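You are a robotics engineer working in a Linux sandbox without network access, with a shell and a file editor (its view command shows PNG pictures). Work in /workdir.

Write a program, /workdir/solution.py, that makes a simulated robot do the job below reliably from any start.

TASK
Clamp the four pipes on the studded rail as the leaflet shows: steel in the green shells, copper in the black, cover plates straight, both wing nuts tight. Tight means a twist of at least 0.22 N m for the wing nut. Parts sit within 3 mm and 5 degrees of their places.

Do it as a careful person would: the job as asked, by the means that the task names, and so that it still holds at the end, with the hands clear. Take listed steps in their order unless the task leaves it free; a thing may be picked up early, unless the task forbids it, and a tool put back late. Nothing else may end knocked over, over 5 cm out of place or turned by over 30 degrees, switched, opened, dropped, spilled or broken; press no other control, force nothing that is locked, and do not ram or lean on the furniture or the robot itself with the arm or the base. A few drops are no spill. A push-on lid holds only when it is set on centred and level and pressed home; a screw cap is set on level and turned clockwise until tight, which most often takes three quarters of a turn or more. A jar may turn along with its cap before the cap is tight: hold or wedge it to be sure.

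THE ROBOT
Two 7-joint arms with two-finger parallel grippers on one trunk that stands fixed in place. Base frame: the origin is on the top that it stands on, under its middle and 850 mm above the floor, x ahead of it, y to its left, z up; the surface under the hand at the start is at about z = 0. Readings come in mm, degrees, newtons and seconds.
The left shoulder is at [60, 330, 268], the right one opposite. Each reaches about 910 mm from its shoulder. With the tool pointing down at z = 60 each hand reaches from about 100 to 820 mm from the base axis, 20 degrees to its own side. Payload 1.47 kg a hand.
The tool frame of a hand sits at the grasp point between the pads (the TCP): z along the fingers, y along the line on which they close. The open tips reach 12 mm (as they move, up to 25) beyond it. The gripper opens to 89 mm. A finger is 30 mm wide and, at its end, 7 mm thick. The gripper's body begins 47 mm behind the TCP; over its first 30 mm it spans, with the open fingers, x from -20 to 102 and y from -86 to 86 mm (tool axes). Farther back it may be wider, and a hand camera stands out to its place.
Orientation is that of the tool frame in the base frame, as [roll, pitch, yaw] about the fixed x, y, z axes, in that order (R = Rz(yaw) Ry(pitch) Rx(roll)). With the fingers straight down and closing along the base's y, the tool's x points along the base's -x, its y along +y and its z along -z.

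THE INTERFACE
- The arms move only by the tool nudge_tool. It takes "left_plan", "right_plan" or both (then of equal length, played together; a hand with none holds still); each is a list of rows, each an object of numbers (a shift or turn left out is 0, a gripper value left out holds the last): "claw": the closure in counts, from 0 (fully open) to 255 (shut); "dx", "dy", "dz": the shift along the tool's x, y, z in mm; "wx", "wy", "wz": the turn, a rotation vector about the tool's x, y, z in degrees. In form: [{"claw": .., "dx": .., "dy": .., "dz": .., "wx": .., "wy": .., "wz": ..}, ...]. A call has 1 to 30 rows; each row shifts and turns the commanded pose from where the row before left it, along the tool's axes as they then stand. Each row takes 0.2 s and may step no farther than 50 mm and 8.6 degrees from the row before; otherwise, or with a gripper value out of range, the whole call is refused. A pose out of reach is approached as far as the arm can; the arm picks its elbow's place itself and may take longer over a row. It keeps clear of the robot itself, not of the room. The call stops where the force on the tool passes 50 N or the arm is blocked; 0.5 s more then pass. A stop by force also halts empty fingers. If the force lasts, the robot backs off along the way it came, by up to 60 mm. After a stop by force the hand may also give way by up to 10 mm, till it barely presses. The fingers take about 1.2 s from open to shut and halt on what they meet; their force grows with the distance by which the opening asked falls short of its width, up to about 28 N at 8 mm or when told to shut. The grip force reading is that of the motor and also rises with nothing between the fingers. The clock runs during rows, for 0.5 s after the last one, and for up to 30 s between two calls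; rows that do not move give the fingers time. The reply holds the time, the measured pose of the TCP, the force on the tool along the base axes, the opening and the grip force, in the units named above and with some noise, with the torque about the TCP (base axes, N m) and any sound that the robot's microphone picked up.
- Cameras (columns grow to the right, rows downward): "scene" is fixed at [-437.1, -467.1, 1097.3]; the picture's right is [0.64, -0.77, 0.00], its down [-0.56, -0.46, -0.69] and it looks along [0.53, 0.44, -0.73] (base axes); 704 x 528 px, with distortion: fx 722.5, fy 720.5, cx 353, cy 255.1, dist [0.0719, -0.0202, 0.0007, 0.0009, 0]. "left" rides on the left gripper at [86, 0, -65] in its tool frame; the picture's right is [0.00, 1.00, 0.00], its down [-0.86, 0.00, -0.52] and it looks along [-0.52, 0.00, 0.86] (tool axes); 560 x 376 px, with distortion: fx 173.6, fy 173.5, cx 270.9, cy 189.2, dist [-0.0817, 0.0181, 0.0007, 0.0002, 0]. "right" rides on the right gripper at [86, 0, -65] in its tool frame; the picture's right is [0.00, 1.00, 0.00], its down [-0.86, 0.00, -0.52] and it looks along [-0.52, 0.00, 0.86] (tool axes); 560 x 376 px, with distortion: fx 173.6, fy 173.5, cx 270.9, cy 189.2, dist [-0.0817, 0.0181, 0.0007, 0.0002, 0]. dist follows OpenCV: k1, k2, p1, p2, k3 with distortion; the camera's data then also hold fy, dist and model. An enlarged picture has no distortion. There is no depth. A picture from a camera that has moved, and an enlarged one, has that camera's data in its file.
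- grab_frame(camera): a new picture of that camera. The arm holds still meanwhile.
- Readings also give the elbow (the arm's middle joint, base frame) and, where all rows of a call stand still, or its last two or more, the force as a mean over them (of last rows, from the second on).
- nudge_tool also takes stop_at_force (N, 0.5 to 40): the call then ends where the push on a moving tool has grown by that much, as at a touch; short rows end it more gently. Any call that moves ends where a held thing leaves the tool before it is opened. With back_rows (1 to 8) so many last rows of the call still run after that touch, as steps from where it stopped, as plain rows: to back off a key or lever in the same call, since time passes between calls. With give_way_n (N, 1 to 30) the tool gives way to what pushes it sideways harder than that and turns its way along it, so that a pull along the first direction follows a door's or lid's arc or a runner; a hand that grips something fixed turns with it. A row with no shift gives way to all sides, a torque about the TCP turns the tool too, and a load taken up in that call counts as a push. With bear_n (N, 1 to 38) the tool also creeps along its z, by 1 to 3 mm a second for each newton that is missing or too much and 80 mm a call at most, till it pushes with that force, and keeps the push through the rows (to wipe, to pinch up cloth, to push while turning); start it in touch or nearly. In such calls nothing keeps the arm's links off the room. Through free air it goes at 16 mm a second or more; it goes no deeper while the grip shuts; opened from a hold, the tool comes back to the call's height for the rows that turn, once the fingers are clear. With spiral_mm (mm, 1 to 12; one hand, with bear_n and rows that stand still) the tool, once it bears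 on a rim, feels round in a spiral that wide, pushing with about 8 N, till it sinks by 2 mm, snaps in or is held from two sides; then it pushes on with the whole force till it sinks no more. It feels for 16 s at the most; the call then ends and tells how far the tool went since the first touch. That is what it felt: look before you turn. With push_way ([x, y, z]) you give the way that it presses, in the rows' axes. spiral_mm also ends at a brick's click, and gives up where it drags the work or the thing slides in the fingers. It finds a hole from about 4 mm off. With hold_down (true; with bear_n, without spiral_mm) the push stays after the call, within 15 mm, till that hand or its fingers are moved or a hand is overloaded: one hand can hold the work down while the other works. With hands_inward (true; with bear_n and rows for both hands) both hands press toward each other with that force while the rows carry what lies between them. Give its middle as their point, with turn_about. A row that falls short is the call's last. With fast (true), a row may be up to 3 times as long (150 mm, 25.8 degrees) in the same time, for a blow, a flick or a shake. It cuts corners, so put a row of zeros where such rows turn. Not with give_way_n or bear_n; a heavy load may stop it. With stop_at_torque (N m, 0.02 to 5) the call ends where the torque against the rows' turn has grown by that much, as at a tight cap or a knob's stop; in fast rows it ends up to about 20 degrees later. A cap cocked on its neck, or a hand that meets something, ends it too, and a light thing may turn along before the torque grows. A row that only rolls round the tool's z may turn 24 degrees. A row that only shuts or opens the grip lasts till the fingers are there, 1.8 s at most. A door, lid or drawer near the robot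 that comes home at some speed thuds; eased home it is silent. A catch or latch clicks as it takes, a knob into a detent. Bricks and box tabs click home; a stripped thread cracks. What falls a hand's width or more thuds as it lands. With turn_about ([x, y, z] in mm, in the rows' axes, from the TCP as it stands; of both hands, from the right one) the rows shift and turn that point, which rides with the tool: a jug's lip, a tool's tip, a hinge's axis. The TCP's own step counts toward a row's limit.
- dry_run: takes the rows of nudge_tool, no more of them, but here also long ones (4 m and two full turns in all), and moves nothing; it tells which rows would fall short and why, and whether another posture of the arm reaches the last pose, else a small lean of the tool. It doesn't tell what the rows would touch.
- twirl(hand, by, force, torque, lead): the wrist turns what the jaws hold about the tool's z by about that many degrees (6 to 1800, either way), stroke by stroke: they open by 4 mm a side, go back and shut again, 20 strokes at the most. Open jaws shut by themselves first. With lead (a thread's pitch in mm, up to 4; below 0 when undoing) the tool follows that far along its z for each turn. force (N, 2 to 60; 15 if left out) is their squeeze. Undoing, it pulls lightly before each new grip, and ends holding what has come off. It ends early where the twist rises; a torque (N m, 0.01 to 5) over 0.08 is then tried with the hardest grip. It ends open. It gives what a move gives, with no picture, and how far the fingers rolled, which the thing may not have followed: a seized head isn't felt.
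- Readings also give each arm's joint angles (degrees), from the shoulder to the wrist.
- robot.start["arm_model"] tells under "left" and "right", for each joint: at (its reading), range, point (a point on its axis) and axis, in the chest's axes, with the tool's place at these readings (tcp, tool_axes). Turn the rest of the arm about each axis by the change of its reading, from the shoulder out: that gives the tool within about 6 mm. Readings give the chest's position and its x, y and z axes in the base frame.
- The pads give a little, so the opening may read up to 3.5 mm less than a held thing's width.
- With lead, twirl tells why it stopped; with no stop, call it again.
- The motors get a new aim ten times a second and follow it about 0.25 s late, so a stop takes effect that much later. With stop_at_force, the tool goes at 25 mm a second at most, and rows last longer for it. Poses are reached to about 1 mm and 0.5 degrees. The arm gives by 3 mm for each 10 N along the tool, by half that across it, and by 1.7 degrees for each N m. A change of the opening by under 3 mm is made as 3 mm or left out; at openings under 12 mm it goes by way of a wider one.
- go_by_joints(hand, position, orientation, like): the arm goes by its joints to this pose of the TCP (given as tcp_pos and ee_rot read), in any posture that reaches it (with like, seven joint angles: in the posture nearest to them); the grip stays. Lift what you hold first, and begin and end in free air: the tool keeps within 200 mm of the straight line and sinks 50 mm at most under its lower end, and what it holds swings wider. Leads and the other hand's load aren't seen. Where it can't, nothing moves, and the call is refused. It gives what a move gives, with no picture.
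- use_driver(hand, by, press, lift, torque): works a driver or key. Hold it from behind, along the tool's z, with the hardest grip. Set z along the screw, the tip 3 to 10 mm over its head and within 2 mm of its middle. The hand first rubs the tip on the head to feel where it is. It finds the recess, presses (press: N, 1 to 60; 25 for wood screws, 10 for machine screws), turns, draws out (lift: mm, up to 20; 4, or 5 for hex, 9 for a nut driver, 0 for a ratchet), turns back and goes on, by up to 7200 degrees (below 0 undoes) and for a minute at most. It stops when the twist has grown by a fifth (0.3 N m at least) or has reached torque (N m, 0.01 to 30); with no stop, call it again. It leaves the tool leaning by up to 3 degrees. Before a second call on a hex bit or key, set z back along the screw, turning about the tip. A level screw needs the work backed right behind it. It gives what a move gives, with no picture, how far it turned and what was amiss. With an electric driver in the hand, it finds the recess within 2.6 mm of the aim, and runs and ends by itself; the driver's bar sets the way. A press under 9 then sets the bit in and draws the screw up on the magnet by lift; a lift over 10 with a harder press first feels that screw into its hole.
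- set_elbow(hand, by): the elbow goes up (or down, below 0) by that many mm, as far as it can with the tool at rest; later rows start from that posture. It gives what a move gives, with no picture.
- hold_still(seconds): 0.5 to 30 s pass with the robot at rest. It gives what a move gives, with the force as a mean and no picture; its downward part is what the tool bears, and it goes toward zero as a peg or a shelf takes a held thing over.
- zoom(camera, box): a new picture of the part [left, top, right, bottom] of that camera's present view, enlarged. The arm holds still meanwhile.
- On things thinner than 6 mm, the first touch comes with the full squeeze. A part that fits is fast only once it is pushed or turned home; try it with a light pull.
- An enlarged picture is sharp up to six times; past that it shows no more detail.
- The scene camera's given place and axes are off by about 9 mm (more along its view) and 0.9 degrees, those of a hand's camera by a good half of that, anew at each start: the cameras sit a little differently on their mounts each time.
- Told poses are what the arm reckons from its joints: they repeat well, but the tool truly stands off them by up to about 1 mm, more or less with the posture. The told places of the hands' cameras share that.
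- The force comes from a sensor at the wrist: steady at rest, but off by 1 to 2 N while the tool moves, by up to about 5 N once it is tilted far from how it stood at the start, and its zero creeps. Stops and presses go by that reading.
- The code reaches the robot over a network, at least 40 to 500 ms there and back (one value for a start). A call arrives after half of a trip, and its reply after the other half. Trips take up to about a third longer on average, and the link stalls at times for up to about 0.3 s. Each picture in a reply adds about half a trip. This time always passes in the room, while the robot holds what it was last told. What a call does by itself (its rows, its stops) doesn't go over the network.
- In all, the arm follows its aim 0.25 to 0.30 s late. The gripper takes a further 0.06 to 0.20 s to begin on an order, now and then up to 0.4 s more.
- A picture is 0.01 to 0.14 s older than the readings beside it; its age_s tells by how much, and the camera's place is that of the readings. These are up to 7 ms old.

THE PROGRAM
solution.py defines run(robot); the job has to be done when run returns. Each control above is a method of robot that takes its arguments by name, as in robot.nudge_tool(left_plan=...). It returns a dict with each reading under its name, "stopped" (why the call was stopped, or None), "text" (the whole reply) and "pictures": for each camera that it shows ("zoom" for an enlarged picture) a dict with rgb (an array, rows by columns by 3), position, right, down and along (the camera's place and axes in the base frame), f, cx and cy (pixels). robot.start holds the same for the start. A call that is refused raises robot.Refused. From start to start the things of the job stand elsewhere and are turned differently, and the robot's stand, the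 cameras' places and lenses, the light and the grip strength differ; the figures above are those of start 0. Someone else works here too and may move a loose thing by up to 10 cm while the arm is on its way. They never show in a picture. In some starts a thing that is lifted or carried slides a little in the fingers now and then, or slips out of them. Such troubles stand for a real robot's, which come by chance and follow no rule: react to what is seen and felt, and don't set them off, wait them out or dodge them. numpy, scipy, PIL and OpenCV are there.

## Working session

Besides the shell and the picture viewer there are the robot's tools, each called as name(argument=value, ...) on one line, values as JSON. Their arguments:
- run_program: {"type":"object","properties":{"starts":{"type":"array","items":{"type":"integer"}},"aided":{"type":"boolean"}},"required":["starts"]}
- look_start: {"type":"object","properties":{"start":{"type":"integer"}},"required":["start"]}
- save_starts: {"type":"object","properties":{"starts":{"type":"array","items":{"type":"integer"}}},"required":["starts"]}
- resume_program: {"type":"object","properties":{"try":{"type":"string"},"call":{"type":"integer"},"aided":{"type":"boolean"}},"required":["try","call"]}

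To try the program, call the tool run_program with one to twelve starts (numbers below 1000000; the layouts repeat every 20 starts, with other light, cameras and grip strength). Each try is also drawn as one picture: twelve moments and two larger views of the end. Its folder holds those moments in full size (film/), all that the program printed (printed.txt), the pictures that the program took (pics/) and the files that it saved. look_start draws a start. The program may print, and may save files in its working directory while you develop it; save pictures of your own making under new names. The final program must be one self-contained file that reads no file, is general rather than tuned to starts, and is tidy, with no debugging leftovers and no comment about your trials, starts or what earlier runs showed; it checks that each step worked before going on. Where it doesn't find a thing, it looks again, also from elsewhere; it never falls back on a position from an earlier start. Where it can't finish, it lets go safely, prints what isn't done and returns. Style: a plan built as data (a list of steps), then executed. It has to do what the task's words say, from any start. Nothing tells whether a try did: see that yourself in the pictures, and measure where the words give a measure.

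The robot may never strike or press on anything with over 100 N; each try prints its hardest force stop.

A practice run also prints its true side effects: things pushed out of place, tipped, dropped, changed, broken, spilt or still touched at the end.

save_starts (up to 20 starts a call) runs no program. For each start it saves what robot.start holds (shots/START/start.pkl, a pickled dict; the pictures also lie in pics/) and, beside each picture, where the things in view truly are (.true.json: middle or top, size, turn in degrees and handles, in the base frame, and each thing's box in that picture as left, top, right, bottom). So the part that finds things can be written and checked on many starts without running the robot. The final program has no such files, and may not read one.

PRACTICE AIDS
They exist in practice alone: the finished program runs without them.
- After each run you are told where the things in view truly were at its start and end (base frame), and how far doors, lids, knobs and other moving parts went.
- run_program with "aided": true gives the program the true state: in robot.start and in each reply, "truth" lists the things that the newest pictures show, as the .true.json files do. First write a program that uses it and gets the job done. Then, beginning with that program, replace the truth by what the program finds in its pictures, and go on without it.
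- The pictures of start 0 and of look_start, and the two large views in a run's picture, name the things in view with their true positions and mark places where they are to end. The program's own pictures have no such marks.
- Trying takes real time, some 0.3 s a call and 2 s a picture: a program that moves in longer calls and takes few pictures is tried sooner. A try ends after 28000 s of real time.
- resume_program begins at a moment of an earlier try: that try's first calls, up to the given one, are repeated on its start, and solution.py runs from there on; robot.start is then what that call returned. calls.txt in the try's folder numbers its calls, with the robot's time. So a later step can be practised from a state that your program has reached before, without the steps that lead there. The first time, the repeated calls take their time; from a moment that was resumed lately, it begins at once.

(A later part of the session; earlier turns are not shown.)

```bash
cd /workdir && cat src/f_choose.py
```

```text
# ---------------------------------------------------------------- choosing a grip

EASY_REACH = (380, -150)        # round here an arm can come at a part from any side


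@dataclass
class Carry:
    """One way to take a part and put it somewhere."""
    hand: Hand
    grip: Grip
    opening: float
    goal: np.ndarray
    final: bool
    taking: np.ndarray      # the arm's postures at both ends
    setting: np.ndarray


def finger_room(solids, tools, gaps, backs=(0,)):
    """How far the gripper stays from the solids at each tool pose, at these openings and distances back."""
    return room_for(solids, tools, np.vstack([gripper_balls(gap) - (0, 0, back, 0) for gap in gaps for back in backs]))


def room_for(solids, tools, balls):
    centres = apply(tools, balls[:, :3])
    middle = centres.mean((0, 1))
    reach = np.linalg.norm(centres - middle, axis=2).max() + 50
    near = [solid for solid in solids if distance_to_boxes(middle[None], [solid])[0] < reach]
    return (distance_to_boxes(centres, near) - balls[:, 3]).min(1)


def openings(width):
    return min(width + 16, WIDE_OPEN), min(width + 8, WIDE_OPEN)


def failures(part, grip):
    """How often a grip like this one has failed on the part."""
    return sum(other.width == grip.width and apart(other.pose, grip.pose)[1] < 20 for other in part.shunned)


def usable_grips(cell, part):
    """The grips that leave room round the fingers where the part lies, as (cost, grip, opening)."""
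    solids, found = cell.solids(part), []
    grips = [grip for grip in part.kind.grips if (part.pose @ grip.pose)[2, 2] < -0.45 and failures(part, grip) < 2
             and (grip.up is None or angle(grip.up, part.pose[2, :3]) < 10)]
    for width in {grip.width for grip in grips}:
        group = [grip for grip in grips if grip.width == width]
        tools = part.pose @ np.array([grip.pose for grip in group])
        shut = finger_room(solids, tools, [width])
        group, tools, shut = [grip for grip, room in zip(group, shut) if room > 0.5], tools[shut > 0.5], shut[shut > 0.5]
        for extra, opening in enumerate(openings(width) if group else ()):
            rooms = np.minimum(shut, finger_room(solids, tools, [opening], (0, 10, 20)))
            found += [(grip.cost + 0.3 * extra + 1.5 / (room + 0.5) + 1 + tool[2, 2] + 1.5 * failures(part, grip), grip, opening)
                      for grip, tool, room in zip(group, tools, rooms) if room > 0.5]
    return sorted(found, key=lambda entry: entry[0])


def way_in(tool):
    """The poses through which the tool takes a part."""
    return [tool @ shift(z=-HOVER), tool @ shift(z=-HOVER / 2), tool, shift(z=LIFT) @ tool]


def headroom(kind, pose):
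    """The height above a pose from which a part is let down, or to which it is lifted."""
    return max(STUD_TIP + 12 - (pose[2, 3] - kind.shape.half[2]), LIFT) if pose[2, 3] > SEAT else LIFT


def way_down(kind, goal, grip_pose):
    """The poses through which the tool sets a part down and leaves it; on its stud a nut is also turned."""
    tool, drop = goal @ grip_pose, headroom(kind, goal)
    turning = [tool @ turn(z=yaw) for yaw in (45, 90, 135, 185)] if kind is NUT and goal[2, 3] > SEAT else []
    return [shift(z=drop) @ tool, shift(z=drop / 2) @ tool, shift(z=1.5 + kind.overreach) @ tool, tool @ shift(z=-30), *turning]


def choose_carry(cell, part, usable, goals, final):
    """The best of the usable grips that also serves at one of the goals, or None."""
    solids, goals = cell.solids(part), np.array(goals)
    best, least, tried, trials = None, np.inf, set(), 0
    for cost, grip, opening in usable:
        if cost > least or trials > 60:
            break
        tools = goals @ grip.pose
        lean = 1 + tools[:, 2, 2]
        rooms = np.zeros(len(goals))
        steep = lean < (0.15 if final else 0.6)
        if steep.any():
            raised = shift(z=0.8 + part.kind.overreach) @ tools[steep]
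            rooms[steep] = finger_room(solids, raised, [grip.width, openings(grip.width)[1]])
        costs = cost + 1.5 / (np.maximum(rooms, 0) + 1) + (15 if final else 1) * lean
        for hand in cell.hands:
            heading = hand.side, *np.round(grip.pose[:3, 1:3].ravel(), 1)
            choices = [i for i in np.argsort(costs) if rooms[i] > 0.5 and costs[i] < least and (heading, i) not in tried]
            if not choices or heading in tried:
                continue
            trials += 1
            taking = hand.postures(way_in(part.pose @ grip.pose), gripper_balls(opening))
            if not taking:
                tried.add(heading)
            for i in choices[:8] if taking else ():
                tried.add((heading, i))
                setting = hand.postures(way_down(part.kind, goals[i], grip.pose), gripper_balls(grip.width), without=part)
                if not setting:
                    continue
                total = costs[i] + max(taking[0][0] + setting[0][0] - 200, 0) / 200 + 0.3 * (hand.side == 'left')
                if total < least:
                    best, least = Carry(hand, grip, opening, goals[i], final, taking[0][1], setting[0][1]), total
    return best


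def room_round(cell, part, points):
    """How much room the gripper would have round a part at each of these points, which lie on one level."""
    others = [(pose, half) for pose, half in cell.solids(part) if pose[2, 3] + half[2] > points[0, 2] + 1]
    return np.minimum(distance_to_boxes(points + 6 * UP, others), distance_to_boxes(points + 70 * UP, others) - 40)


def handiness(cell, part, points):
    return np.minimum(room_round(cell, part, points), 75) - 0.12 * np.linalg.norm(points[:, :2] - EASY_REACH, axis=1)


def free_spots(cell, part, count=3):
    """Places on the board with room all round, where a part can be put down to be taken anew."""
    grid = apply(cell.board, list(itertools.product(range(-60, 250, 15), range(-385, 385, 15), [BOARD_TOP])))
    merit = np.where(room_round(cell, part, grid) > part.kind.shape.half[0] + 8, handiness(cell, part, grid), -np.inf)
    spots = []
    while len(spots) < count and np.isfinite(merit.max()):
        spots.append(grid[np.argmax(merit)])
        merit[np.linalg.norm(grid - spots[-1], axis=1) < 70] = -np.inf
    return spots


def overturn(pose, goals):
    """By how much a part has to be tipped to stand as at one of its goals."""
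    return min(angle(pose[2, :3], goal[2, :3]) for goal in goals)


def plan_carry(cell, part, goals):
    """A carry to one of the goals, or else to a free spot where the part lies better."""
    kind = part.kind
    usable = usable_grips(cell, part)
    if carry := choose_carry(cell, part, [entry for entry in usable if entry[1].final], goals, True):
        return carry
    rests = [rest @ twin for rest in kind.rests for twin in kind.twins[:2] if abs(rest[2, 0]) < 0.01]
    upright, on_side, flipped = ([rest for rest in rests if abs(overturn(rest, goals) - tipped) < 1] for tipped in (0, 90, 180))
    rocking = [turn(x=tilt) @ upright[0] for tilt in (26, -26)]       # it falls upright from these
    stages = [(upright[:1], usable), (rocking, usable), (on_side, usable), (flipped[:1], usable)]
    if kind is NUT and overturn(part.pose, goals) > 45:
        stages = [(rocking, [entry for entry in usable if entry[1].up is not None]), (on_side, usable)]
    spots = free_spots(cell, part)
    for rests, grips in stages:
        stops = [laid(kind, shift(*spot) @ turn(z=yaw) @ rest, BOARD_TOP) for spot in spots for rest in rests for yaw in range(0, 360, 45)]
        if stops and (carry := choose_carry(cell, part, grips, stops, False)):
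            return carry
    return None


# ---------------------------------------------------------------- raking a part out of a tight place

@dataclass
class Poker:
    """What a part is pushed with: the shut fingers, or a pipe that a hand has taken."""
    hands: list
    balls: np.ndarray
    end: np.ndarray         # its end in the tool's frame, with z pointing away from the hand
    half: np.ndarray        # half the sizes of that end
    hover: float
    pipe: Part = None
    fetch: Carry = None


@dataclass
class Rake:
    """One way to push a part over the bench."""
    poker: Poker
    hand: Hand
    start: np.ndarray       # the tool's pose behind the part
    way: np.ndarray
    posture: np.ndarray = None

    def pose(self, share=0.0, back=0.0):
        """The tool's pose after a share of the way, drawn back by a distance."""
        return shift(*share * self.way) @ self.start @ shift(*-back * self.poker.end[:3, 2])

    def poses(self):
        hover = self.poker.hover
        return [self.pose(*stage) for stage in ((0, hover), (0, hover / 2), (0, 0), (0.33, 0), (0.67, 0), (1, 0), (1, hover / 2))]


def pokers(cell):
    """The fingers first, and then pipes for the places that are too narrow for them."""
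    yield Poker(cell.hands, gripper_balls(0), shift(z=finger_reach(0)), np.array([16, 6.7]), HOVER)
    pipes = [part for part in cell.parts if part.kind.cap_tint and part.pose[2, 3] < SEAT]
    for pipe, side in itertools.product(sorted(pipes, key=lambda pipe: (pipe.kind is STEEL, pipe.pose[1, 3]))[:1], (1, -1)):
        usable = [entry for entry in usable_grips(cell, pipe) if side * inverse(entry[1].pose)[0, 3] > 25]
        if fetch := choose_carry(cell, pipe, usable, [pipe.pose], False):
            held, outward = inverse(fetch.grip.pose), -np.sign(fetch.grip.pose[0, 3])
            balls = np.vstack([gripper_balls(fetch.grip.width), np.c_[apply(held, pipe.kind.balls[:, :3]), pipe.kind.balls[:, 3]]])
            end = held @ shift(outward * pipe.kind.shape.half[0]) @ turn(y=90 * outward)
            yield Poker([fetch.hand], balls, end, pipe.kind.shape.half[1:], 2 * HOVER, pipe, fetch)


def free_ways(cell, part):
    """The shifts that slide a part to a handier place without its meeting anything, the best first."""
    start = np.r_[part.pose[:2, 3], cell.ground(part.pose[:3, 3])]
    ways = np.array([(*way, 0) for length in (30, 60, 120) for way in arc(0, 0, length)]) @ cell.board[:3, :3].T
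    gains = handiness(cell, part, start + ways) - handiness(cell, part, start[None]) - 0.05 * np.linalg.norm(ways, axis=1)
    others = [(pose, half) for pose, half in cell.solids(part) if pose[2, 3] + half[2] > start[2] + 1]
    outline = apply(part.pose, part.kind.shape.points[::7])
    least = min(distance_to_boxes(outline, others).min(), 3) - 0.5
    for gain, way in sorted(zip(gains, ways), key=lambda pair: -pair[0]):
        stays_level = (cell.ground(start + way + [(*edge, 0) for edge in arc(0, 0, 15)]) <= start[2]).all()
        if gain > 0 and stays_level and distance_to_boxes(outline + np.linspace(0, way, 15)[:, None], others).min() > least:
            yield way


def poses_behind(cell, part, poker, way, stances):
    """For each stance (yaw, two leans, and a place by the part), the tool's pose with the poker's end let down
    until it all but touches the part or the bench, the room that a push from there has, and its merit."""
    shape, ahead = part.kind.shape, unit(way)
    aside, points = np.cross(UP, ahead), apply(part.pose, np.vstack([shape.points[::3], shape.filling]))
    ends = np.tile(shift(*part.pose[:3, 3]), (len(stances), 1, 1))
    ends[:, :3, :3] = (Rotation.from_rotvec(stances[:, :1] * UP, degrees=True).as_matrix() @ DOWN[:3, :3]
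                       @ Rotation.from_rotvec(stances[:, 1:4] * (1, 1, 0), degrees=True).as_matrix())
    ends[:, :3, 3] += stances[:, 3:] @ (-ahead, aside)
    local = (points - ends[:, None, :3, 3]) @ ends[:, :3, :3]
    under = (np.abs(local[..., :2]) < poker.half + 1.5).all(2)
    height = part.pose[2, 3] - cell.ground(part.pose[:3, 3]) - np.abs(ends[:, 2, :2]) @ poker.half
    depths = np.minimum(np.where(under, local[..., 2], 99).min(1) - 1.5, (2 - height) / ends[:, 2, 2])
    ends[:, :3, 3] += depths[:, None] * ends[:, :3, 2]
    local -= 8 * (ahead @ ends[:, :3, :3])[:, None]
    bites = np.minimum((poker.half - np.abs(local[..., :2])).min(2), depths[:, None] - local[..., 2])
    off_centre = np.abs((bites > 0) @ ((points - part.pose[:3, 3]) @ aside)) / ((bites > 0).sum(1) + 1e-6)
    rake, solids = Rake(poker, None, ends @ inverse(poker.end), way), cell.solids(part)
    shaft = poker.balls[apply(inverse(poker.end), poker.balls[:, :3])[:, 2] < -12]
    rooms = np.min([bites.max(1) - 1.5, *[room_for(part.solids(), rake.pose(back=back), shaft) for back in (0, 15, 35)],
                    *[room_for(solids, pose, poker.balls) for pose in [rake.pose(back=15), *rake.poses()]]], 0)
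    flatness = np.abs(ends[:, :3, 1] @ ahead)
    return rake.start, rooms, 3 * np.minimum(rooms, 1.9) + bites.max(1) / 2 + flatness - 2 * ends[:, 2, 2] - off_centre / 4


def best_poses_behind(cell, part, poker, way):
    """The poses from which a push has room, the best first, found by trying stances at random and improving the best."""
    size = part.kind.shape.half[0]
    stances, found = cell.random.uniform((-180, -55, -55, -size, -size), (180, 55, 55, size + 30, size), (800, 5)), []
    for need in (-25, -12, -6, -3, -1.5, 1):
        tools, rooms, merits = poses_behind(cell, part, poker, way, stances)
        found += zip(merits[rooms > 1], tools[rooms > 1])
        if rooms.max() < need:
            break
        stances = np.repeat(stances[np.argsort(-merits)[:30]], 10, 0)
        stances += cell.random.normal(0, (6, 4, 4, 2, 3), stances.shape)
    chosen = []
    for _, tool in sorted(found, key=lambda entry: -entry[0]):
        if len(chosen) < 10 and all(apart(tool, other)[1] > 15 for other in chosen):
            chosen.append(tool)
    return chosen


def plan_rake(cell, part):
    """A push that leaves a part where it is easier to take, or None."""
    ways = list(itertools.islice(free_ways(cell, part), 30))
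    for poker in pokers(cell):
        for way in ways:
            for tool, hand in itertools.product(best_poses_behind(cell, part, poker, way), poker.hands):
                rake = Rake(poker, hand, tool, way)
                if postures := hand.postures(rake.poses(), poker.balls, without=part):
                    rake.posture = postures[0][1]
                    return rake
    return None
```

run_program(starts=[176,196,162,169,172,173,174,163,164,165,166,178], aided=true)

```text
start 176: the program ran to its end; ended at 1429 s after 821 calls; force stops 0; side effects: none; picture: runs/041_start176/film.png
truly, at the start (base frame, mm): green clamp shell middle [270.0, -13.0, 21.0], turned -40.0 degrees; green clamp shell middle [190.0, -100.0, 21.0], turned -90.0 degrees; green clamp shell middle [190.0, -170.0, 21.0], turned -90.0 degrees; green clamp shell middle [190.0, -240.0, 21.0], turned -90.0 degrees; steel pipe middle [290.0, 395.0, 32.0], turned 0.0 degrees; steel pipe middle [290.0, 451.0, 32.0], turned 0.0 degrees; black clamp shell middle [315.0, 115.0, 19.0], turned -1.0 degrees; black clamp shell middle [477.0, -226.0, 19.0], turned -37.0 degrees; black clamp shell middle [291.0, -170.0, 19.0], turned -90.0 degrees; black clamp shell middle [291.0, -240.0, 19.0], turned -90.0 degrees; copper pipe middle [290.0, 504.0, 29.0], turned 0.0 degrees; copper pipe middle [290.0, 554.0, 29.0], turned 0.0 degrees; cover plate middle [390.0, -115.0, 24.0], turned -90.0 degrees; cover plate middle [390.0, -180.0, 24.0], turned -90.0 degrees; wing nut middle [298.0, -282.0, 9.0], turned -166.0 degrees; wing nut middle [517.0, -91.0, 20.0], turned -117.0 degrees
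truly, at the end (base frame, mm): green clamp shell middle [234.0, 89.0, 125.0], turned -90.0 degrees; green clamp shell middle [234.0, 213.0, 125.0], turned -90.0 degrees; green clamp shell middle [234.0, 88.0, 143.0], turned -90.0 degrees; green clamp shell middle [234.0, 213.0, 143.0], turned -90.0 degrees; steel pipe middle [258.0, 150.0, 134.0], turned 90.0 degrees; steel pipe middle [210.0, 151.0, 134.0], turned -90.0 degrees; black clamp shell middle [234.0, 88.0, 159.0], turned 90.0 degrees; black clamp shell middle [234.0, 213.0, 159.0], turned -90.0 degrees; black clamp shell middle [234.0, 89.0, 174.0], turned -90.0 degrees; black clamp shell middle [234.0, 213.0, 174.0], turned -90.0 degrees; copper pipe middle [254.0, 151.0, 166.0], turned 90.0 degrees; copper pipe middle [214.0, 150.0, 166.0], turned -90.0 degrees; cover plate middle [234.0, 89.0, 183.0], turned 89.0 degrees; cover plate middle [234.0, 213.0, 183.0], turned -90.0 degrees; wing nut middle [235.0, 213.0, 196.0], turned -41.0 degrees; wing nut middle [234.0, 89.0, 196.0], turned -45.0 degrees
533 black shell, grooves up, on the right stud: the black shell is not where it was
596 black shell, grooves up, on the right stud: the black shell is not where it was
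652 black shell, grooves up, on the right stud: the black shell slipped out of the fingers
703 far copper pipe: the copper pipe slipped out of the fingers
718 far copper pipe: the copper pipe is not where it was
754 far copper pipe: the copper pipe needs another grip

start 196: the program ran to its end; ended at 1838 s after 830 calls; force stops 0; side effects: none; picture: runs/041_start196/film.png
truly, at the start (base frame, mm): green clamp shell middle [270.0, -13.0, 21.0], turned -40.0 degrees; green clamp shell middle [190.0, -100.0, 21.0], turned -90.0 degrees; green clamp shell middle [190.0, -170.0, 21.0], turned -90.0 degrees; green clamp shell middle [190.0, -240.0, 21.0], turned -90.0 degrees; steel pipe middle [290.0, 395.0, 32.0], turned 0.0 degrees; steel pipe middle [290.0, 451.0, 32.0], turned 0.0 degrees; black clamp shell middle [315.0, 115.0, 19.0], turned -1.0 degrees; black clamp shell middle [477.0, -226.0, 19.0], turned -37.0 degrees; black clamp shell middle [291.0, -170.0, 19.0], turned -90.0 degrees; black clamp shell middle [291.0, -240.0, 19.0], turned -90.0 degrees; copper pipe middle [290.0, 504.0, 29.0], turned 0.0 degrees; copper pipe middle [290.0, 554.0, 29.0], turned 0.0 degrees; cover plate middle [390.0, -115.0, 24.0], turned -90.0 degrees; cover plate middle [390.0, -180.0, 24.0], turned -90.0 degrees; wing nut middle [298.0, -282.0, 9.0], turned -166.0 degrees; wing nut middle [517.0, -91.0, 20.0], turned -117.0 degrees
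truly, at the end (base frame, mm): green clamp shell middle [235.0, 88.0, 125.0], turned -90.0 degrees; green clamp shell middle [235.0, 212.0, 125.0], turned -90.0 degrees; green clamp shell middle [235.0, 88.0, 143.0], turned -90.0 degrees; green clamp shell middle [235.0, 213.0, 143.0], turned 90.0 degrees; steel pipe middle [259.0, 150.0, 134.0], turned 90.0 degrees; steel pipe middle [211.0, 150.0, 134.0], turned -90.0 degrees; black clamp shell middle [235.0, 88.0, 159.0], turned -90.0 degrees; black clamp shell middle [236.0, 213.0, 159.0], turned -90.0 degrees; black clamp shell middle [235.0, 88.0, 174.0], turned -90.0 degrees; black clamp shell middle [236.0, 213.0, 174.0], turned -90.0 degrees; copper pipe middle [255.0, 149.0, 166.0], turned -90.0 degrees; copper pipe middle [215.0, 149.0, 166.0], turned -90.0 degrees; cover plate middle [235.0, 88.0, 183.0], turned 90.0 degrees; cover plate middle [234.0, 213.0, 183.0], turned -90.0 degrees; wing nut middle [235.0, 212.0, 196.0], turned 134.0 degrees; wing nut middle [235.0, 88.0, 196.0], turned 134.0 degrees
542 black shell, grooves up, on the right stud: the copper pipe slipped out of the fingers
967 wing nut tight on the left stud: the wing nut has turned in the fingers
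1274 wing nut tight on the right stud: the wing nut slipped out of the fingers
1376 wing nut tight on the right stud: the wing nut slipped out of the fingers
1535 wing nut tight on the right stud: the wing nut slipped out of the fingers

start 162: the program ran to its end; ended at 1112 s after 570 calls; force stops 0; side effects: none; picture: runs/041_start162/film.png
truly, at the start (base frame, mm): green clamp shell middle [109.0, 222.0, 17.0], turned -91.0 degrees; green clamp shell middle [244.0, 90.0, 21.0], turned -63.0 degrees; green clamp shell middle [190.0, -70.0, 21.0], turned -90.0 degrees; green clamp shell middle [190.0, -140.0, 21.0], turned -90.0 degrees; steel pipe middle [290.0, 495.0, 32.0], turned 0.0 degrees; steel pipe middle [290.0, 551.0, 32.0], turned 0.0 degrees; black clamp shell middle [114.0, 64.0, 15.0], turned -92.0 degrees; black clamp shell middle [143.0, 120.0, 19.0], turned -93.0 degrees; black clamp shell middle [291.0, -70.0, 19.0], turned -90.0 degrees; black clamp shell middle [291.0, -140.0, 19.0], turned -90.0 degrees; copper pipe middle [290.0, 604.0, 29.0], turned 0.0 degrees; copper pipe middle [290.0, 654.0, 29.0], turned 0.0 degrees; cover plate middle [390.0, -15.0, 24.0], turned -90.0 degrees; cover plate middle [390.0, -80.0, 24.0], turned -90.0 degrees; wing nut middle [465.0, -185.0, 10.0], turned 100.0 degrees; wing nut middle [488.0, -51.0, 20.0], turned 3.0 degrees
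truly, at the end (base frame, mm): green clamp shell middle [235.0, 188.0, 125.0], turned -90.0 degrees; green clamp shell middle [235.0, 313.0, 125.0], turned 90.0 degrees; green clamp shell middle [235.0, 189.0, 143.0], turned 90.0 degrees; green clamp shell middle [235.0, 313.0, 143.0], turned -90.0 degrees; steel pipe middle [259.0, 251.0, 134.0], turned -90.0 degrees; steel pipe middle [211.0, 249.0, 134.0], turned -90.0 degrees; black clamp shell middle [235.0, 312.0, 159.0], turned -90.0 degrees; black clamp shell middle [235.0, 188.0, 159.0], turned -90.0 degrees; black clamp shell middle [235.0, 188.0, 174.0], turned -90.0 degrees; black clamp shell middle [235.0, 313.0, 174.0], turned -90.0 degrees; copper pipe middle [255.0, 250.0, 166.0], turned -90.0 degrees; copper pipe middle [215.0, 250.0, 166.0], turned -90.0 degrees; cover plate middle [235.0, 188.0, 183.0], turned 90.0 degrees; cover plate middle [235.0, 313.0, 183.0], turned -90.0 degrees; wing nut middle [235.0, 312.0, 196.0], turned 1.0 degrees; wing nut middle [235.0, 188.0, 196.0], turned -46.0 degrees

start 169: the program ran to its end; ended at 1052 s after 621 calls; force stops 0; side effects: none; picture: runs/041_start169/film.png
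truly, at the start (base frame, mm): green clamp shell middle [167.0, 2.0, 15.0], turned 0.0 degrees; green clamp shell middle [201.0, -125.0, 21.0], turned -70.0 degrees; green clamp shell middle [240.0, -220.0, 21.0], turned -90.0 degrees; green clamp shell middle [240.0, -290.0, 21.0], turned -90.0 degrees; steel pipe middle [340.0, 345.0, 32.0], turned 0.0 degrees; steel pipe middle [340.0, 401.0, 32.0], turned 0.0 degrees; black clamp shell middle [319.0, -63.0, 19.0], turned -36.0 degrees; black clamp shell middle [522.0, -139.0, 19.0], turned 58.0 degrees; black clamp shell middle [341.0, -220.0, 19.0], turned -90.0 degrees; black clamp shell middle [341.0, -290.0, 19.0], turned -90.0 degrees; copper pipe middle [340.0, 454.0, 29.0], turned 0.0 degrees; copper pipe middle [340.0, 504.0, 29.0], turned 0.0 degrees; cover plate middle [440.0, -165.0, 24.0], turned -90.0 degrees; cover plate middle [440.0, -230.0, 24.0], turned -90.0 degrees; wing nut middle [318.0, -145.0, 20.0], turned 18.0 degrees; wing nut middle [565.0, -233.0, 20.0], turned 88.0 degrees
truly, at the end (base frame, mm): green clamp shell middle [285.0, 38.0, 125.0], turned -90.0 degrees; green clamp shell middle [285.0, 163.0, 125.0], turned 90.0 degrees; green clamp shell middle [285.0, 38.0, 143.0], turned -90.0 degrees; green clamp shell middle [285.0, 162.0, 143.0], turned -90.0 degrees; steel pipe middle [309.0, 101.0, 134.0], turned -90.0 degrees; steel pipe middle [261.0, 100.0, 134.0], turned -90.0 degrees; black clamp shell middle [285.0, 39.0, 159.0], turned -90.0 degrees; black clamp shell middle [285.0, 163.0, 159.0], turned 90.0 degrees; black clamp shell middle [285.0, 39.0, 174.0], turned -90.0 degrees; black clamp shell middle [285.0, 163.0, 174.0], turned -90.0 degrees; copper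 pipe middle [305.0, 101.0, 166.0], turned -90.0 degrees; copper pipe middle [265.0, 99.0, 166.0], turned -90.0 degrees; cover plate middle [285.0, 38.0, 183.0], turned -90.0 degrees; cover plate middle [285.0, 163.0, 183.0], turned -91.0 degrees; wing nut middle [285.0, 163.0, 196.0], turned -43.0 degrees; wing nut middle [285.0, 39.0, 196.0], turned -46.0 degrees
516 cover plate on the right stud: the cover plate slipped out of the fingers
623 wing nut tight on the left stud: the wing nut slipped out of the fingers
668 wing nut tight on the left stud: the wing nut is not where it was

start 172: the program ran to its end; ended at 1257 s after 579 calls; force stops 0; side effects: none; picture: runs/041_start172/film.png
truly, at the start (base frame, mm): green clamp shell middle [240.0, -130.0, 21.0], turned -90.0 degrees; green clamp shell middle [157.0, -230.0, 9.0], turned 177.0 degrees; green clamp shell middle [240.0, -270.0, 21.0], turned -90.0 degrees; green clamp shell middle [240.0, -340.0, 21.0], turned -90.0 degrees; steel pipe middle [340.0, 295.0, 32.0], turned 0.0 degrees; steel pipe middle [340.0, 351.0, 32.0], turned 0.0 degrees; black clamp shell middle [236.0, -196.0, 19.0], turned -87.0 degrees; black clamp shell middle [505.0, -387.0, 16.0], turned -176.0 degrees; black clamp shell middle [341.0, -270.0, 19.0], turned -90.0 degrees; black clamp shell middle [341.0, -340.0, 19.0], turned -90.0 degrees; copper pipe middle [340.0, 404.0, 29.0], turned 0.0 degrees; copper pipe middle [340.0, 454.0, 29.0], turned 0.0 degrees; cover plate middle [440.0, -215.0, 24.0], turned -90.0 degrees; cover plate middle [440.0, -280.0, 24.0], turned -90.0 degrees; wing nut middle [547.0, -237.0, 20.0], turned -99.0 degrees; wing nut middle [554.0, -318.0, 20.0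], turned 116.0 degrees
truly, at the end (base frame, mm): green clamp shell middle [284.0, -12.0, 125.0], turned -90.0 degrees; green clamp shell middle [284.0, 113.0, 125.0], turned 90.0 degrees; green clamp shell middle [284.0, -12.0, 143.0], turned -90.0 degrees; green clamp shell middle [284.0, 113.0, 143.0], turned -90.0 degrees; steel pipe middle [308.0, 51.0, 134.0], turned 90.0 degrees; steel pipe middle [260.0, 49.0, 134.0], turned -90.0 degrees; black clamp shell middle [285.0, -12.0, 159.0], turned -90.0 degrees; black clamp shell middle [284.0, 113.0, 159.0], turned -90.0 degrees; black clamp shell middle [284.0, -11.0, 174.0], turned -90.0 degrees; black clamp shell middle [284.0, 112.0, 174.0], turned -90.0 degrees; copper pipe middle [304.0, 51.0, 166.0], turned 90.0 degrees; copper pipe middle [264.0, 50.0, 166.0], turned 90.0 degrees; cover plate middle [285.0, -12.0, 183.0], turned -90.0 degrees; cover plate middle [285.0, 113.0, 183.0], turned -90.0 degrees; wing nut middle [285.0, 112.0, 196.0], turned -46.0 degrees; wing nut middle [285.0, -12.0, 196.0], turned 135.0 degrees
1027 wing nut tight on the right stud: the fingers did not get hold of the wing nut
1033 wing nut tight on the right stud: the wing nut is not where it was

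start 173: the program ran to its end; ended at 997 s after 585 calls; force stops 0; side effects: none; picture: runs/041_start173/film.png
truly, at the start (base frame, mm): green clamp shell middle [278.0, -32.0, 21.0], turned 85.0 degrees; green clamp shell middle [240.0, -150.0, 21.0], turned -90.0 degrees; green clamp shell middle [240.0, -220.0, 21.0], turned -90.0 degrees; green clamp shell middle [240.0, -290.0, 21.0], turned -90.0 degrees; steel pipe middle [340.0, 345.0, 32.0], turned 0.0 degrees; steel pipe middle [340.0, 401.0, 32.0], turned 0.0 degrees; black clamp shell middle [341.0, -80.0, 19.0], turned -90.0 degrees; black clamp shell middle [550.0, -154.0, 19.0], turned 11.0 degrees; black clamp shell middle [341.0, -220.0, 19.0], turned -90.0 degrees; black clamp shell middle [341.0, -290.0, 19.0], turned -90.0 degrees; copper pipe middle [340.0, 454.0, 29.0], turned 0.0 degrees; copper pipe middle [340.0, 504.0, 29.0], turned 0.0 degrees; cover plate middle [440.0, -165.0, 24.0], turned -90.0 degrees; cover plate middle [440.0, -230.0, 24.0], turned -90.0 degrees; wing nut middle [541.0, -294.0, 20.0], turned -117.0 degrees; wing nut middle [471.0, -345.0, 7.0], turned 44.0 degrees
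truly, at the end (base frame, mm): green clamp shell middle [284.0, 38.0, 125.0], turned 90.0 degrees; green clamp shell middle [285.0, 162.0, 125.0], turned 90.0 degrees; green clamp shell middle [284.0, 38.0, 143.0], turned -90.0 degrees; green clamp shell middle [285.0, 163.0, 143.0], turned -90.0 degrees; steel pipe middle [309.0, 99.0, 134.0], turned -90.0 degrees; steel pipe middle [261.0, 100.0, 134.0], turned -90.0 degrees; black clamp shell middle [286.0, 162.0, 159.0], turned 90.0 degrees; black clamp shell middle [285.0, 38.0, 159.0], turned -90.0 degrees; black clamp shell middle [285.0, 39.0, 174.0], turned -90.0 degrees; black clamp shell middle [286.0, 163.0, 174.0], turned -90.0 degrees; copper pipe middle [305.0, 99.0, 166.0], turned -90.0 degrees; copper pipe middle [265.0, 100.0, 166.0], turned -90.0 degrees; cover plate middle [285.0, 37.0, 183.0], turned -90.0 degrees; cover plate middle [285.0, 163.0, 183.0], turned -90.0 degrees; wing nut middle [285.0, 162.0, 196.0], turned -46.0 degrees; wing nut middle [285.0, 38.0, 196.0], turned -47.0 degrees

start 174: the program ran to its end; ended at 1076 s after 622 calls; force stops 0; side effects: none; picture: runs/041_start174/film.png
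truly, at the start (base frame, mm): green clamp shell middle [202.0, 36.0, 21.0], turned -31.0 degrees; green clamp shell middle [114.0, 86.0, 9.0], turned 180.0 degrees; green clamp shell middle [190.0, -70.0, 21.0], turned -90.0 degrees; green clamp shell middle [190.0, -140.0, 21.0], turned -90.0 degrees; steel pipe middle [290.0, 495.0, 32.0], turned 0.0 degrees; steel pipe middle [290.0, 551.0, 32.0], turned 0.0 degrees; black clamp shell middle [291.0, 70.0, 19.0], turned -90.0 degrees; black clamp shell middle [122.0, 219.0, 17.0], turned 148.0 degrees; black clamp shell middle [291.0, -70.0, 19.0], turned -90.0 degrees; black clamp shell middle [291.0, -140.0, 19.0], turned -90.0 degrees; copper pipe middle [290.0, 604.0, 29.0], turned 0.0 degrees; copper pipe middle [290.0, 654.0, 29.0], turned 0.0 degrees; cover plate middle [390.0, -15.0, 24.0], turned -90.0 degrees; cover plate middle [390.0, -80.0, 24.0], turned -90.0 degrees; wing nut middle [482.0, -63.0, 20.0], turned -14.0 degrees; wing nut middle [283.0, -4.0, 20.0], turned 144.0 degrees
truly, at the end (base frame, mm): green clamp shell middle [234.0, 313.0, 125.0], turned 90.0 degrees; green clamp shell middle [235.0, 189.0, 125.0], turned 90.0 degrees; green clamp shell middle [235.0, 189.0, 143.0], turned 90.0 degrees; green clamp shell middle [234.0, 313.0, 143.0], turned -90.0 degrees; steel pipe middle [259.0, 251.0, 134.0], turned -90.0 degrees; steel pipe middle [211.0, 251.0, 134.0], turned -90.0 degrees; black clamp shell middle [235.0, 313.0, 159.0], turned 90.0 degrees; black clamp shell middle [235.0, 188.0, 159.0], turned -90.0 degrees; black clamp shell middle [235.0, 189.0, 174.0], turned -90.0 degrees; black clamp shell middle [235.0, 313.0, 174.0], turned -90.0 degrees; copper pipe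 middle [255.0, 252.0, 166.0], turned -90.0 degrees; copper pipe middle [215.0, 252.0, 166.0], turned -90.0 degrees; cover plate middle [235.0, 188.0, 183.0], turned 90.0 degrees; cover plate middle [235.0, 313.0, 183.0], turned -91.0 degrees; wing nut middle [235.0, 189.0, 196.0], turned -45.0 degrees; wing nut middle [235.0, 313.0, 196.0], turned 50.0 degrees
125 green shell, grooves up, on the right stud: the green shell needs another grip
132 green shell, grooves up, on the right stud: the green shell is not where it was
339 black shell, grooves up, on the right stud: the black shell needs another push
476 black shell, grooves down, on the left stud: the fingers did not get hold of the black shell
486 black shell, grooves down, on the left stud: the black shell is not where it was
619 wing nut tight on the left stud: the wing nut slipped out of the fingers

start 163: the program ran to its end; ended at 1135 s after 626 calls; force stops 0; side effects: none; picture: runs/041_start163/film.png
truly, at the start (base frame, mm): green clamp shell middle [121.0, 176.0, 19.0], turned -118.0 degrees; green clamp shell middle [121.0, -103.0, 19.0], turned 110.0 degrees; green clamp shell middle [190.0, -170.0, 21.0], turned -90.0 degrees; green clamp shell middle [190.0, -240.0, 21.0], turned -90.0 degrees; steel pipe middle [290.0, 395.0, 32.0], turned 0.0 degrees; steel pipe middle [290.0, 451.0, 32.0], turned 0.0 degrees; black clamp shell middle [291.0, -30.0, 19.0], turned -90.0 degrees; black clamp shell middle [486.0, -118.0, 19.0], turned -13.0 degrees; black clamp shell middle [291.0, -170.0, 19.0], turned -90.0 degrees; black clamp shell middle [291.0, -240.0, 19.0], turned -90.0 degrees; copper pipe middle [290.0, 504.0, 29.0], turned 0.0 degrees; copper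 pipe middle [290.0, 554.0, 29.0], turned 0.0 degrees; cover plate middle [390.0, -115.0, 24.0], turned -90.0 degrees; cover plate middle [390.0, -180.0, 24.0], turned -90.0 degrees; wing nut middle [404.0, -288.0, 9.0], turned 146.0 degrees; wing nut middle [496.0, -265.0, 20.0], turned 60.0 degrees
truly, at the end (base frame, mm): green clamp shell middle [235.0, 88.0, 125.0], turned 90.0 degrees; green clamp shell middle [235.0, 212.0, 125.0], turned 90.0 degrees; green clamp shell middle [235.0, 88.0, 143.0], turned -90.0 degrees; green clamp shell middle [235.0, 213.0, 143.0], turned 90.0 degrees; steel pipe middle [259.0, 150.0, 134.0], turned 90.0 degrees; steel pipe middle [211.0, 151.0, 134.0], turned -90.0 degrees; black clamp shell middle [235.0, 88.0, 159.0], turned -90.0 degrees; black clamp shell middle [235.0, 213.0, 159.0], turned 90.0 degrees; black clamp shell middle [235.0, 89.0, 174.0], turned -90.0 degrees; black clamp shell middle [235.0, 212.0, 174.0], turned -90.0 degrees; copper pipe middle [255.0, 150.0, 166.0], turned -90.0 degrees; copper pipe middle [215.0, 150.0, 166.0], turned -90.0 degrees; cover plate middle [234.0, 89.0, 183.0], turned 90.0 degrees; cover plate middle [235.0, 213.0, 183.0], turned -90.0 degrees; wing nut middle [235.0, 212.0, 196.0], turned -46.0 degrees; wing nut middle [235.0, 88.0, 196.0], turned -47.0 degrees
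258 green shell, grooves down, on the left stud: the left arm finds no free way
354 black shell, grooves up, on the left stud: the fingers did not get hold of the black shell
367 black shell, grooves up, on the left stud: the fingers did not get hold of the black shell
376 black shell, grooves up, on the left stud: the fingers did not get hold of the black shell
387 black shell, grooves up, on the left stud: the fingers did not get hold of the black shell

start 164: the program ran to its end; ended at 1070 s after 625 calls; force stops 0; side effects: none; picture: runs/041_start164/film.png
truly, at the start (base frame, mm): green clamp shell middle [106.0, 7.0, 9.0], turned -1.0 degrees; green clamp shell middle [204.0, -58.0, 21.0], turned -153.0 degrees; green clamp shell middle [190.0, -170.0, 21.0], turned -90.0 degrees; green clamp shell middle [190.0, -240.0, 21.0], turned -90.0 degrees; steel pipe middle [290.0, 395.0, 32.0], turned 0.0 degrees; steel pipe middle [290.0, 451.0, 32.0], turned 0.0 degrees; black clamp shell middle [292.0, -8.0, 19.0], turned -168.0 degrees; black clamp shell middle [291.0, -100.0, 19.0], turned -90.0 degrees; black clamp shell middle [291.0, -170.0, 19.0], turned -90.0 degrees; black clamp shell middle [291.0, -240.0, 19.0], turned -90.0 degrees; copper pipe middle [290.0, 504.0, 29.0], turned 0.0 degrees; copper pipe middle [290.0, 554.0, 29.0], turned 0.0 degrees; cover plate middle [390.0, -115.0, 24.0], turned -90.0 degrees; cover plate middle [390.0, -180.0, 24.0], turned -90.0 degrees; wing nut middle [494.0, -271.0, 20.0], turned -20.0 degrees; wing nut middle [388.0, -230.0, 20.0], turned 17.0 degrees
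truly, at the end (base frame, mm): green clamp shell middle [234.0, 88.0, 125.0], turned -90.0 degrees; green clamp shell middle [235.0, 213.0, 125.0], turned 90.0 degrees; green clamp shell middle [234.0, 88.0, 143.0], turned -90.0 degrees; green clamp shell middle [235.0, 213.0, 143.0], turned -90.0 degrees; steel pipe middle [258.0, 150.0, 134.0], turned 90.0 degrees; steel pipe middle [210.0, 151.0, 134.0], turned -90.0 degrees; black clamp shell middle [235.0, 88.0, 159.0], turned -90.0 degrees; black clamp shell middle [235.0, 213.0, 159.0], turned -90.0 degrees; black clamp shell middle [234.0, 89.0, 174.0], turned -90.0 degrees; black clamp shell middle [235.0, 213.0, 174.0], turned -90.0 degrees; copper pipe middle [255.0, 151.0, 166.0], turned -90.0 degrees; copper pipe middle [215.0, 150.0, 166.0], turned -90.0 degrees; cover plate middle [234.0, 89.0, 183.0], turned 90.0 degrees; cover plate middle [236.0, 213.0, 183.0], turned -90.0 degrees; wing nut middle [235.0, 213.0, 196.0], turned -45.0 degrees; wing nut middle [234.0, 89.0, 196.0], turned -45.0 degrees
121 green shell, grooves up, on the right stud: the green shell needs another grip
125 green shell, grooves up, on the right stud: the green shell needs another grip

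start 165: the program ran to its end; ended at 935 s after 535 calls; force stops 0; side effects: none; picture: runs/041_start165/film.png
truly, at the start (base frame, mm): green clamp shell middle [175.0, 171.0, 20.0], turned -112.0 degrees; green clamp shell middle [240.0, -150.0, 21.0], turned -90.0 degrees; green clamp shell middle [240.0, -220.0, 21.0], turned -90.0 degrees; green clamp shell middle [240.0, -290.0, 21.0], turned -90.0 degrees; steel pipe middle [340.0, 345.0, 32.0], turned 0.0 degrees; steel pipe middle [340.0, 401.0, 32.0], turned 0.0 degrees; black clamp shell middle [200.0, 17.0, 19.0], turned -13.0 degrees; black clamp shell middle [312.0, -63.0, 19.0], turned -159.0 degrees; black clamp shell middle [341.0, -220.0, 19.0], turned -90.0 degrees; black clamp shell middle [341.0, -290.0, 19.0], turned -90.0 degrees; copper pipe middle [340.0, 454.0, 29.0], turned 0.0 degrees; copper pipe middle [340.0, 504.0, 29.0], turned 0.0 degrees; cover plate middle [440.0, -165.0, 24.0], turned -90.0 degrees; cover plate middle [440.0, -230.0, 24.0], turned -90.0 degrees; wing nut middle [471.0, -289.0, 20.0], turned -175.0 degrees; wing nut middle [530.0, -139.0, 20.0], turned -33.0 degrees
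truly, at the end (base frame, mm): green clamp shell middle [285.0, 38.0, 125.0], turned 90.0 degrees; green clamp shell middle [285.0, 163.0, 125.0], turned 90.0 degrees; green clamp shell middle [285.0, 38.0, 143.0], turned -90.0 degrees; green clamp shell middle [285.0, 163.0, 143.0], turned -90.0 degrees; steel pipe middle [309.0, 100.0, 134.0], turned -90.0 degrees; steel pipe middle [261.0, 101.0, 134.0], turned -90.0 degrees; black clamp shell middle [284.0, 38.0, 159.0], turned 90.0 degrees; black clamp shell middle [285.0, 163.0, 159.0], turned -90.0 degrees; black clamp shell middle [284.0, 39.0, 174.0], turned -90.0 degrees; black clamp shell middle [285.0, 163.0, 174.0], turned -90.0 degrees; copper pipe middle [304.0, 100.0, 166.0], turned -90.0 degrees; copper pipe middle [264.0, 100.0, 166.0], turned -90.0 degrees; cover plate middle [284.0, 39.0, 183.0], turned 89.0 degrees; cover plate middle [286.0, 163.0, 183.0], turned -90.0 degrees; wing nut middle [285.0, 162.0, 196.0], turned -44.0 degrees; wing nut middle [285.0, 38.0, 196.0], turned -46.0 degrees

start 166: the program ran to its end; ended at 1001 s after 557 calls; force stops 0; side effects: none; picture: runs/041_start166/film.png
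truly, at the start (base frame, mm): green clamp shell middle [170.0, 237.0, 19.0], turned 108.0 degrees; green clamp shell middle [258.0, 2.0, 21.0], turned 173.0 degrees; green clamp shell middle [240.0, -120.0, 21.0], turned -90.0 degrees; green clamp shell middle [240.0, -190.0, 21.0], turned -90.0 degrees; steel pipe middle [340.0, 445.0, 32.0], turned 0.0 degrees; steel pipe middle [340.0, 501.0, 32.0], turned 0.0 degrees; black clamp shell middle [341.0, 20.0, 19.0], turned -90.0 degrees; black clamp shell middle [423.0, -233.0, 17.0], turned -55.0 degrees; black clamp shell middle [341.0, -120.0, 19.0], turned -90.0 degrees; black clamp shell middle [341.0, -190.0, 19.0], turned -90.0 degrees; copper pipe middle [340.0, 554.0, 29.0], turned 0.0 degrees; copper pipe middle [340.0, 604.0, 29.0], turned 0.0 degrees; cover plate middle [440.0, -65.0, 24.0], turned -90.0 degrees; cover plate middle [440.0, -130.0, 24.0], turned -90.0 degrees; wing nut middle [541.0, -216.0, 20.0], turned -61.0 degrees; wing nut middle [552.0, -156.0, 20.0], turned 152.0 degrees
truly, at the end (base frame, mm): green clamp shell middle [285.0, 138.0, 125.0], turned -90.0 degrees; green clamp shell middle [286.0, 262.0, 125.0], turned -90.0 degrees; green clamp shell middle [285.0, 138.0, 143.0], turned -90.0 degrees; green clamp shell middle [286.0, 262.0, 143.0], turned -90.0 degrees; steel pipe middle [310.0, 199.0, 134.0], turned -90.0 degrees; steel pipe middle [262.0, 199.0, 134.0], turned -90.0 degrees; black clamp shell middle [285.0, 138.0, 159.0], turned 90.0 degrees; black clamp shell middle [285.0, 262.0, 159.0], turned -90.0 degrees; black clamp shell middle [285.0, 138.0, 174.0], turned -90.0 degrees; black clamp shell middle [285.0, 263.0, 174.0], turned -90.0 degrees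; copper pipe middle [305.0, 200.0, 166.0], turned -90.0 degrees; copper pipe middle [265.0, 200.0, 166.0], turned -90.0 degrees; cover plate middle [285.0, 138.0, 183.0], turned 90.0 degrees; cover plate middle [285.0, 263.0, 183.0], turned 89.0 degrees; wing nut middle [285.0, 262.0, 196.0], turned -42.0 degrees; wing nut middle [285.0, 138.0, 196.0], turned -49.0 degrees

start 178: the program ran to its end; ended at 974 s after 578 calls; force stops 0; side effects: none; picture: runs/041_start178/film.png
truly, at the start (base frame, mm): green clamp shell middle [338.0, -60.0, 21.0], turned -139.0 degrees; green clamp shell middle [240.0, -150.0, 21.0], turned -90.0 degrees; green clamp shell middle [240.0, -220.0, 21.0], turned -90.0 degrees; green clamp shell middle [240.0, -290.0, 21.0], turned -90.0 degrees; steel pipe middle [340.0, 345.0, 32.0], turned 0.0 degrees; steel pipe middle [340.0, 401.0, 32.0], turned 0.0 degrees; black clamp shell middle [189.0, 138.0, 19.0], turned -26.0 degrees; black clamp shell middle [525.0, -334.0, 17.0], turned 171.0 degrees; black clamp shell middle [341.0, -220.0, 19.0], turned -90.0 degrees; black clamp shell middle [341.0, -290.0, 19.0], turned -90.0 degrees; copper pipe middle [340.0, 454.0, 29.0], turned 0.0 degrees; copper pipe middle [340.0, 504.0, 29.0], turned 0.0 degrees; cover plate middle [440.0, -165.0, 24.0], turned -90.0 degrees; cover plate middle [440.0, -230.0, 24.0], turned -90.0 degrees; wing nut middle [533.0, -148.0, 20.0], turned 18.0 degrees; wing nut middle [410.0, -321.0, 20.0], turned -127.0 degrees
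truly, at the end (base frame, mm): green clamp shell middle [285.0, 38.0, 125.0], turned -90.0 degrees; green clamp shell middle [285.0, 163.0, 125.0], turned 90.0 degrees; green clamp shell middle [285.0, 38.0, 143.0], turned -90.0 degrees; green clamp shell middle [285.0, 162.0, 143.0], turned -90.0 degrees; steel pipe middle [309.0, 100.0, 134.0], turned -90.0 degrees; steel pipe middle [261.0, 99.0, 134.0], turned -90.0 degrees; black clamp shell middle [285.0, 38.0, 159.0], turned -90.0 degrees; black clamp shell middle [286.0, 162.0, 159.0], turned -90.0 degrees; black clamp shell middle [285.0, 38.0, 174.0], turned -90.0 degrees; black clamp shell middle [286.0, 162.0, 174.0], turned -90.0 degrees; copper pipe middle [305.0, 100.0, 166.0], turned -90.0 degrees; copper pipe middle [265.0, 99.0, 166.0], turned -90.0 degrees; cover plate middle [284.0, 38.0, 183.0], turned 90.0 degrees; cover plate middle [285.0, 163.0, 183.0], turned -90.0 degrees; wing nut middle [285.0, 38.0, 196.0], turned -42.0 degrees; wing nut middle [285.0, 162.0, 196.0], turned -44.0 degrees
```

```bash
cd /workdir && cat dev/final.py && python3 dev/final.py '041_*'; ls runs/041_start176 | grep -v pkl
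```

```text
import sys,glob,pickle,numpy as np
for run in sorted(sum((glob.glob(f'/workdir/runs/{p}') for p in sys.argv[1:]),[])):
    first={};last={};greens=None
    for f in sorted(glob.glob(run+'/v*.pkl')):
        t=pickle.load(open(f,'rb'))['truth']
        if not t: continue
        t=t['things'] if isinstance(t,dict) else t
        g=[u['centre'] for u in t if u['name'].startswith('green') and 124<=u['centre'][2]<=126]
        if len(g)==2: greens=np.mean(g,0)
        if greens is None: continue
        for u in t:
            c=np.array(u['centre'])
            if 'pipe' in u['name'] and (c[2] in (133,134,135,165,166,167)) and abs(c[0]-greens[0])<30:
                k=(u['name'][0],c[0]>greens[0]); first.setdefault(k,c[1]-greens[1]); last[k]=c[1]-greens[1]
    print(run[-12:],' '.join('%s %+.1f>%+.1f'%(k[0],first[k],last[k]) for k in first), '  <<<' if last and max(map(abs,last.values()))>=2 else '')
041_start162 s +0.0>-0.5 s -1.0>-1.5 c +0.0>-0.5 c +0.0>-0.5 
041_start163 s +0.0>+0.0 s +1.5>+1.0 c +0.5>+0.0 c +0.5>+0.0 
041_start164 s -1.0>+0.0 s +0.0>+1.0 c -1.0>+1.0 c -1.0>+0.0 
041_start165 s +0.0>-0.5 s +0.0>+0.5 c -1.0>-0.5 c -1.0>-0.5 
041_start166 s -1.0>-1.0 s -1.0>+0.0 c +0.0>+0.0 c +0.0>+0.0 
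041_start169 s -2.0>+0.5 s -1.0>-0.5 c -1.0>+0.5 c -1.0>-1.5 
041_start172 s +0.0>+1.0 s -1.0>-1.0 c +2.0>+1.0 c +1.0>+0.0 
041_start173 s -1.0>-1.0 s +0.0>+0.0 c -1.0>-1.0 c -1.0>+0.0 
041_start174 s +1.0>+0.0 s +1.0>+0.0 c +1.0>+1.0 c +1.0>+1.0 
041_start176 s +0.0>-0.5 s +0.0>+0.5 c +1.0>+0.5 c -1.0>-0.5 
041_start178 s +0.0>-0.5 s -1.0>-1.5 c +0.0>-0.5 c -1.0>-1.5 
041_start196 s +0.0>+0.0 s +0.0>+0.0 c -0.5>-1.0 c -1.5>-1.0 
calls.txt
film
film.png
log.txt
moves.txt
pics
printed.txt
solution.py
```

```bash
cd /workdir && for d in runs/041_*; do echo $d $(grep -B1 'Done: wing' $d/log.txt | grep move | sed 's/.*T \[//; s/\].*//' | awk '{printf "%s ",$3}'); done
```

```text
runs/041_start162 0.39 0.5
runs/041_start163 0.45 0.46
runs/041_start164 0.47 0.41
runs/041_start165 0.39 0.43
runs/041_start166 0.42 0.47
runs/041_start169 0.43 0.42
runs/041_start172 0.38 0.37
runs/041_start173 0.42 0.44
runs/041_start174 0.39 0.43
runs/041_start176 0.41 0.41
runs/041_start178 0.42 0.36
runs/041_start196 0.46 0.43
```

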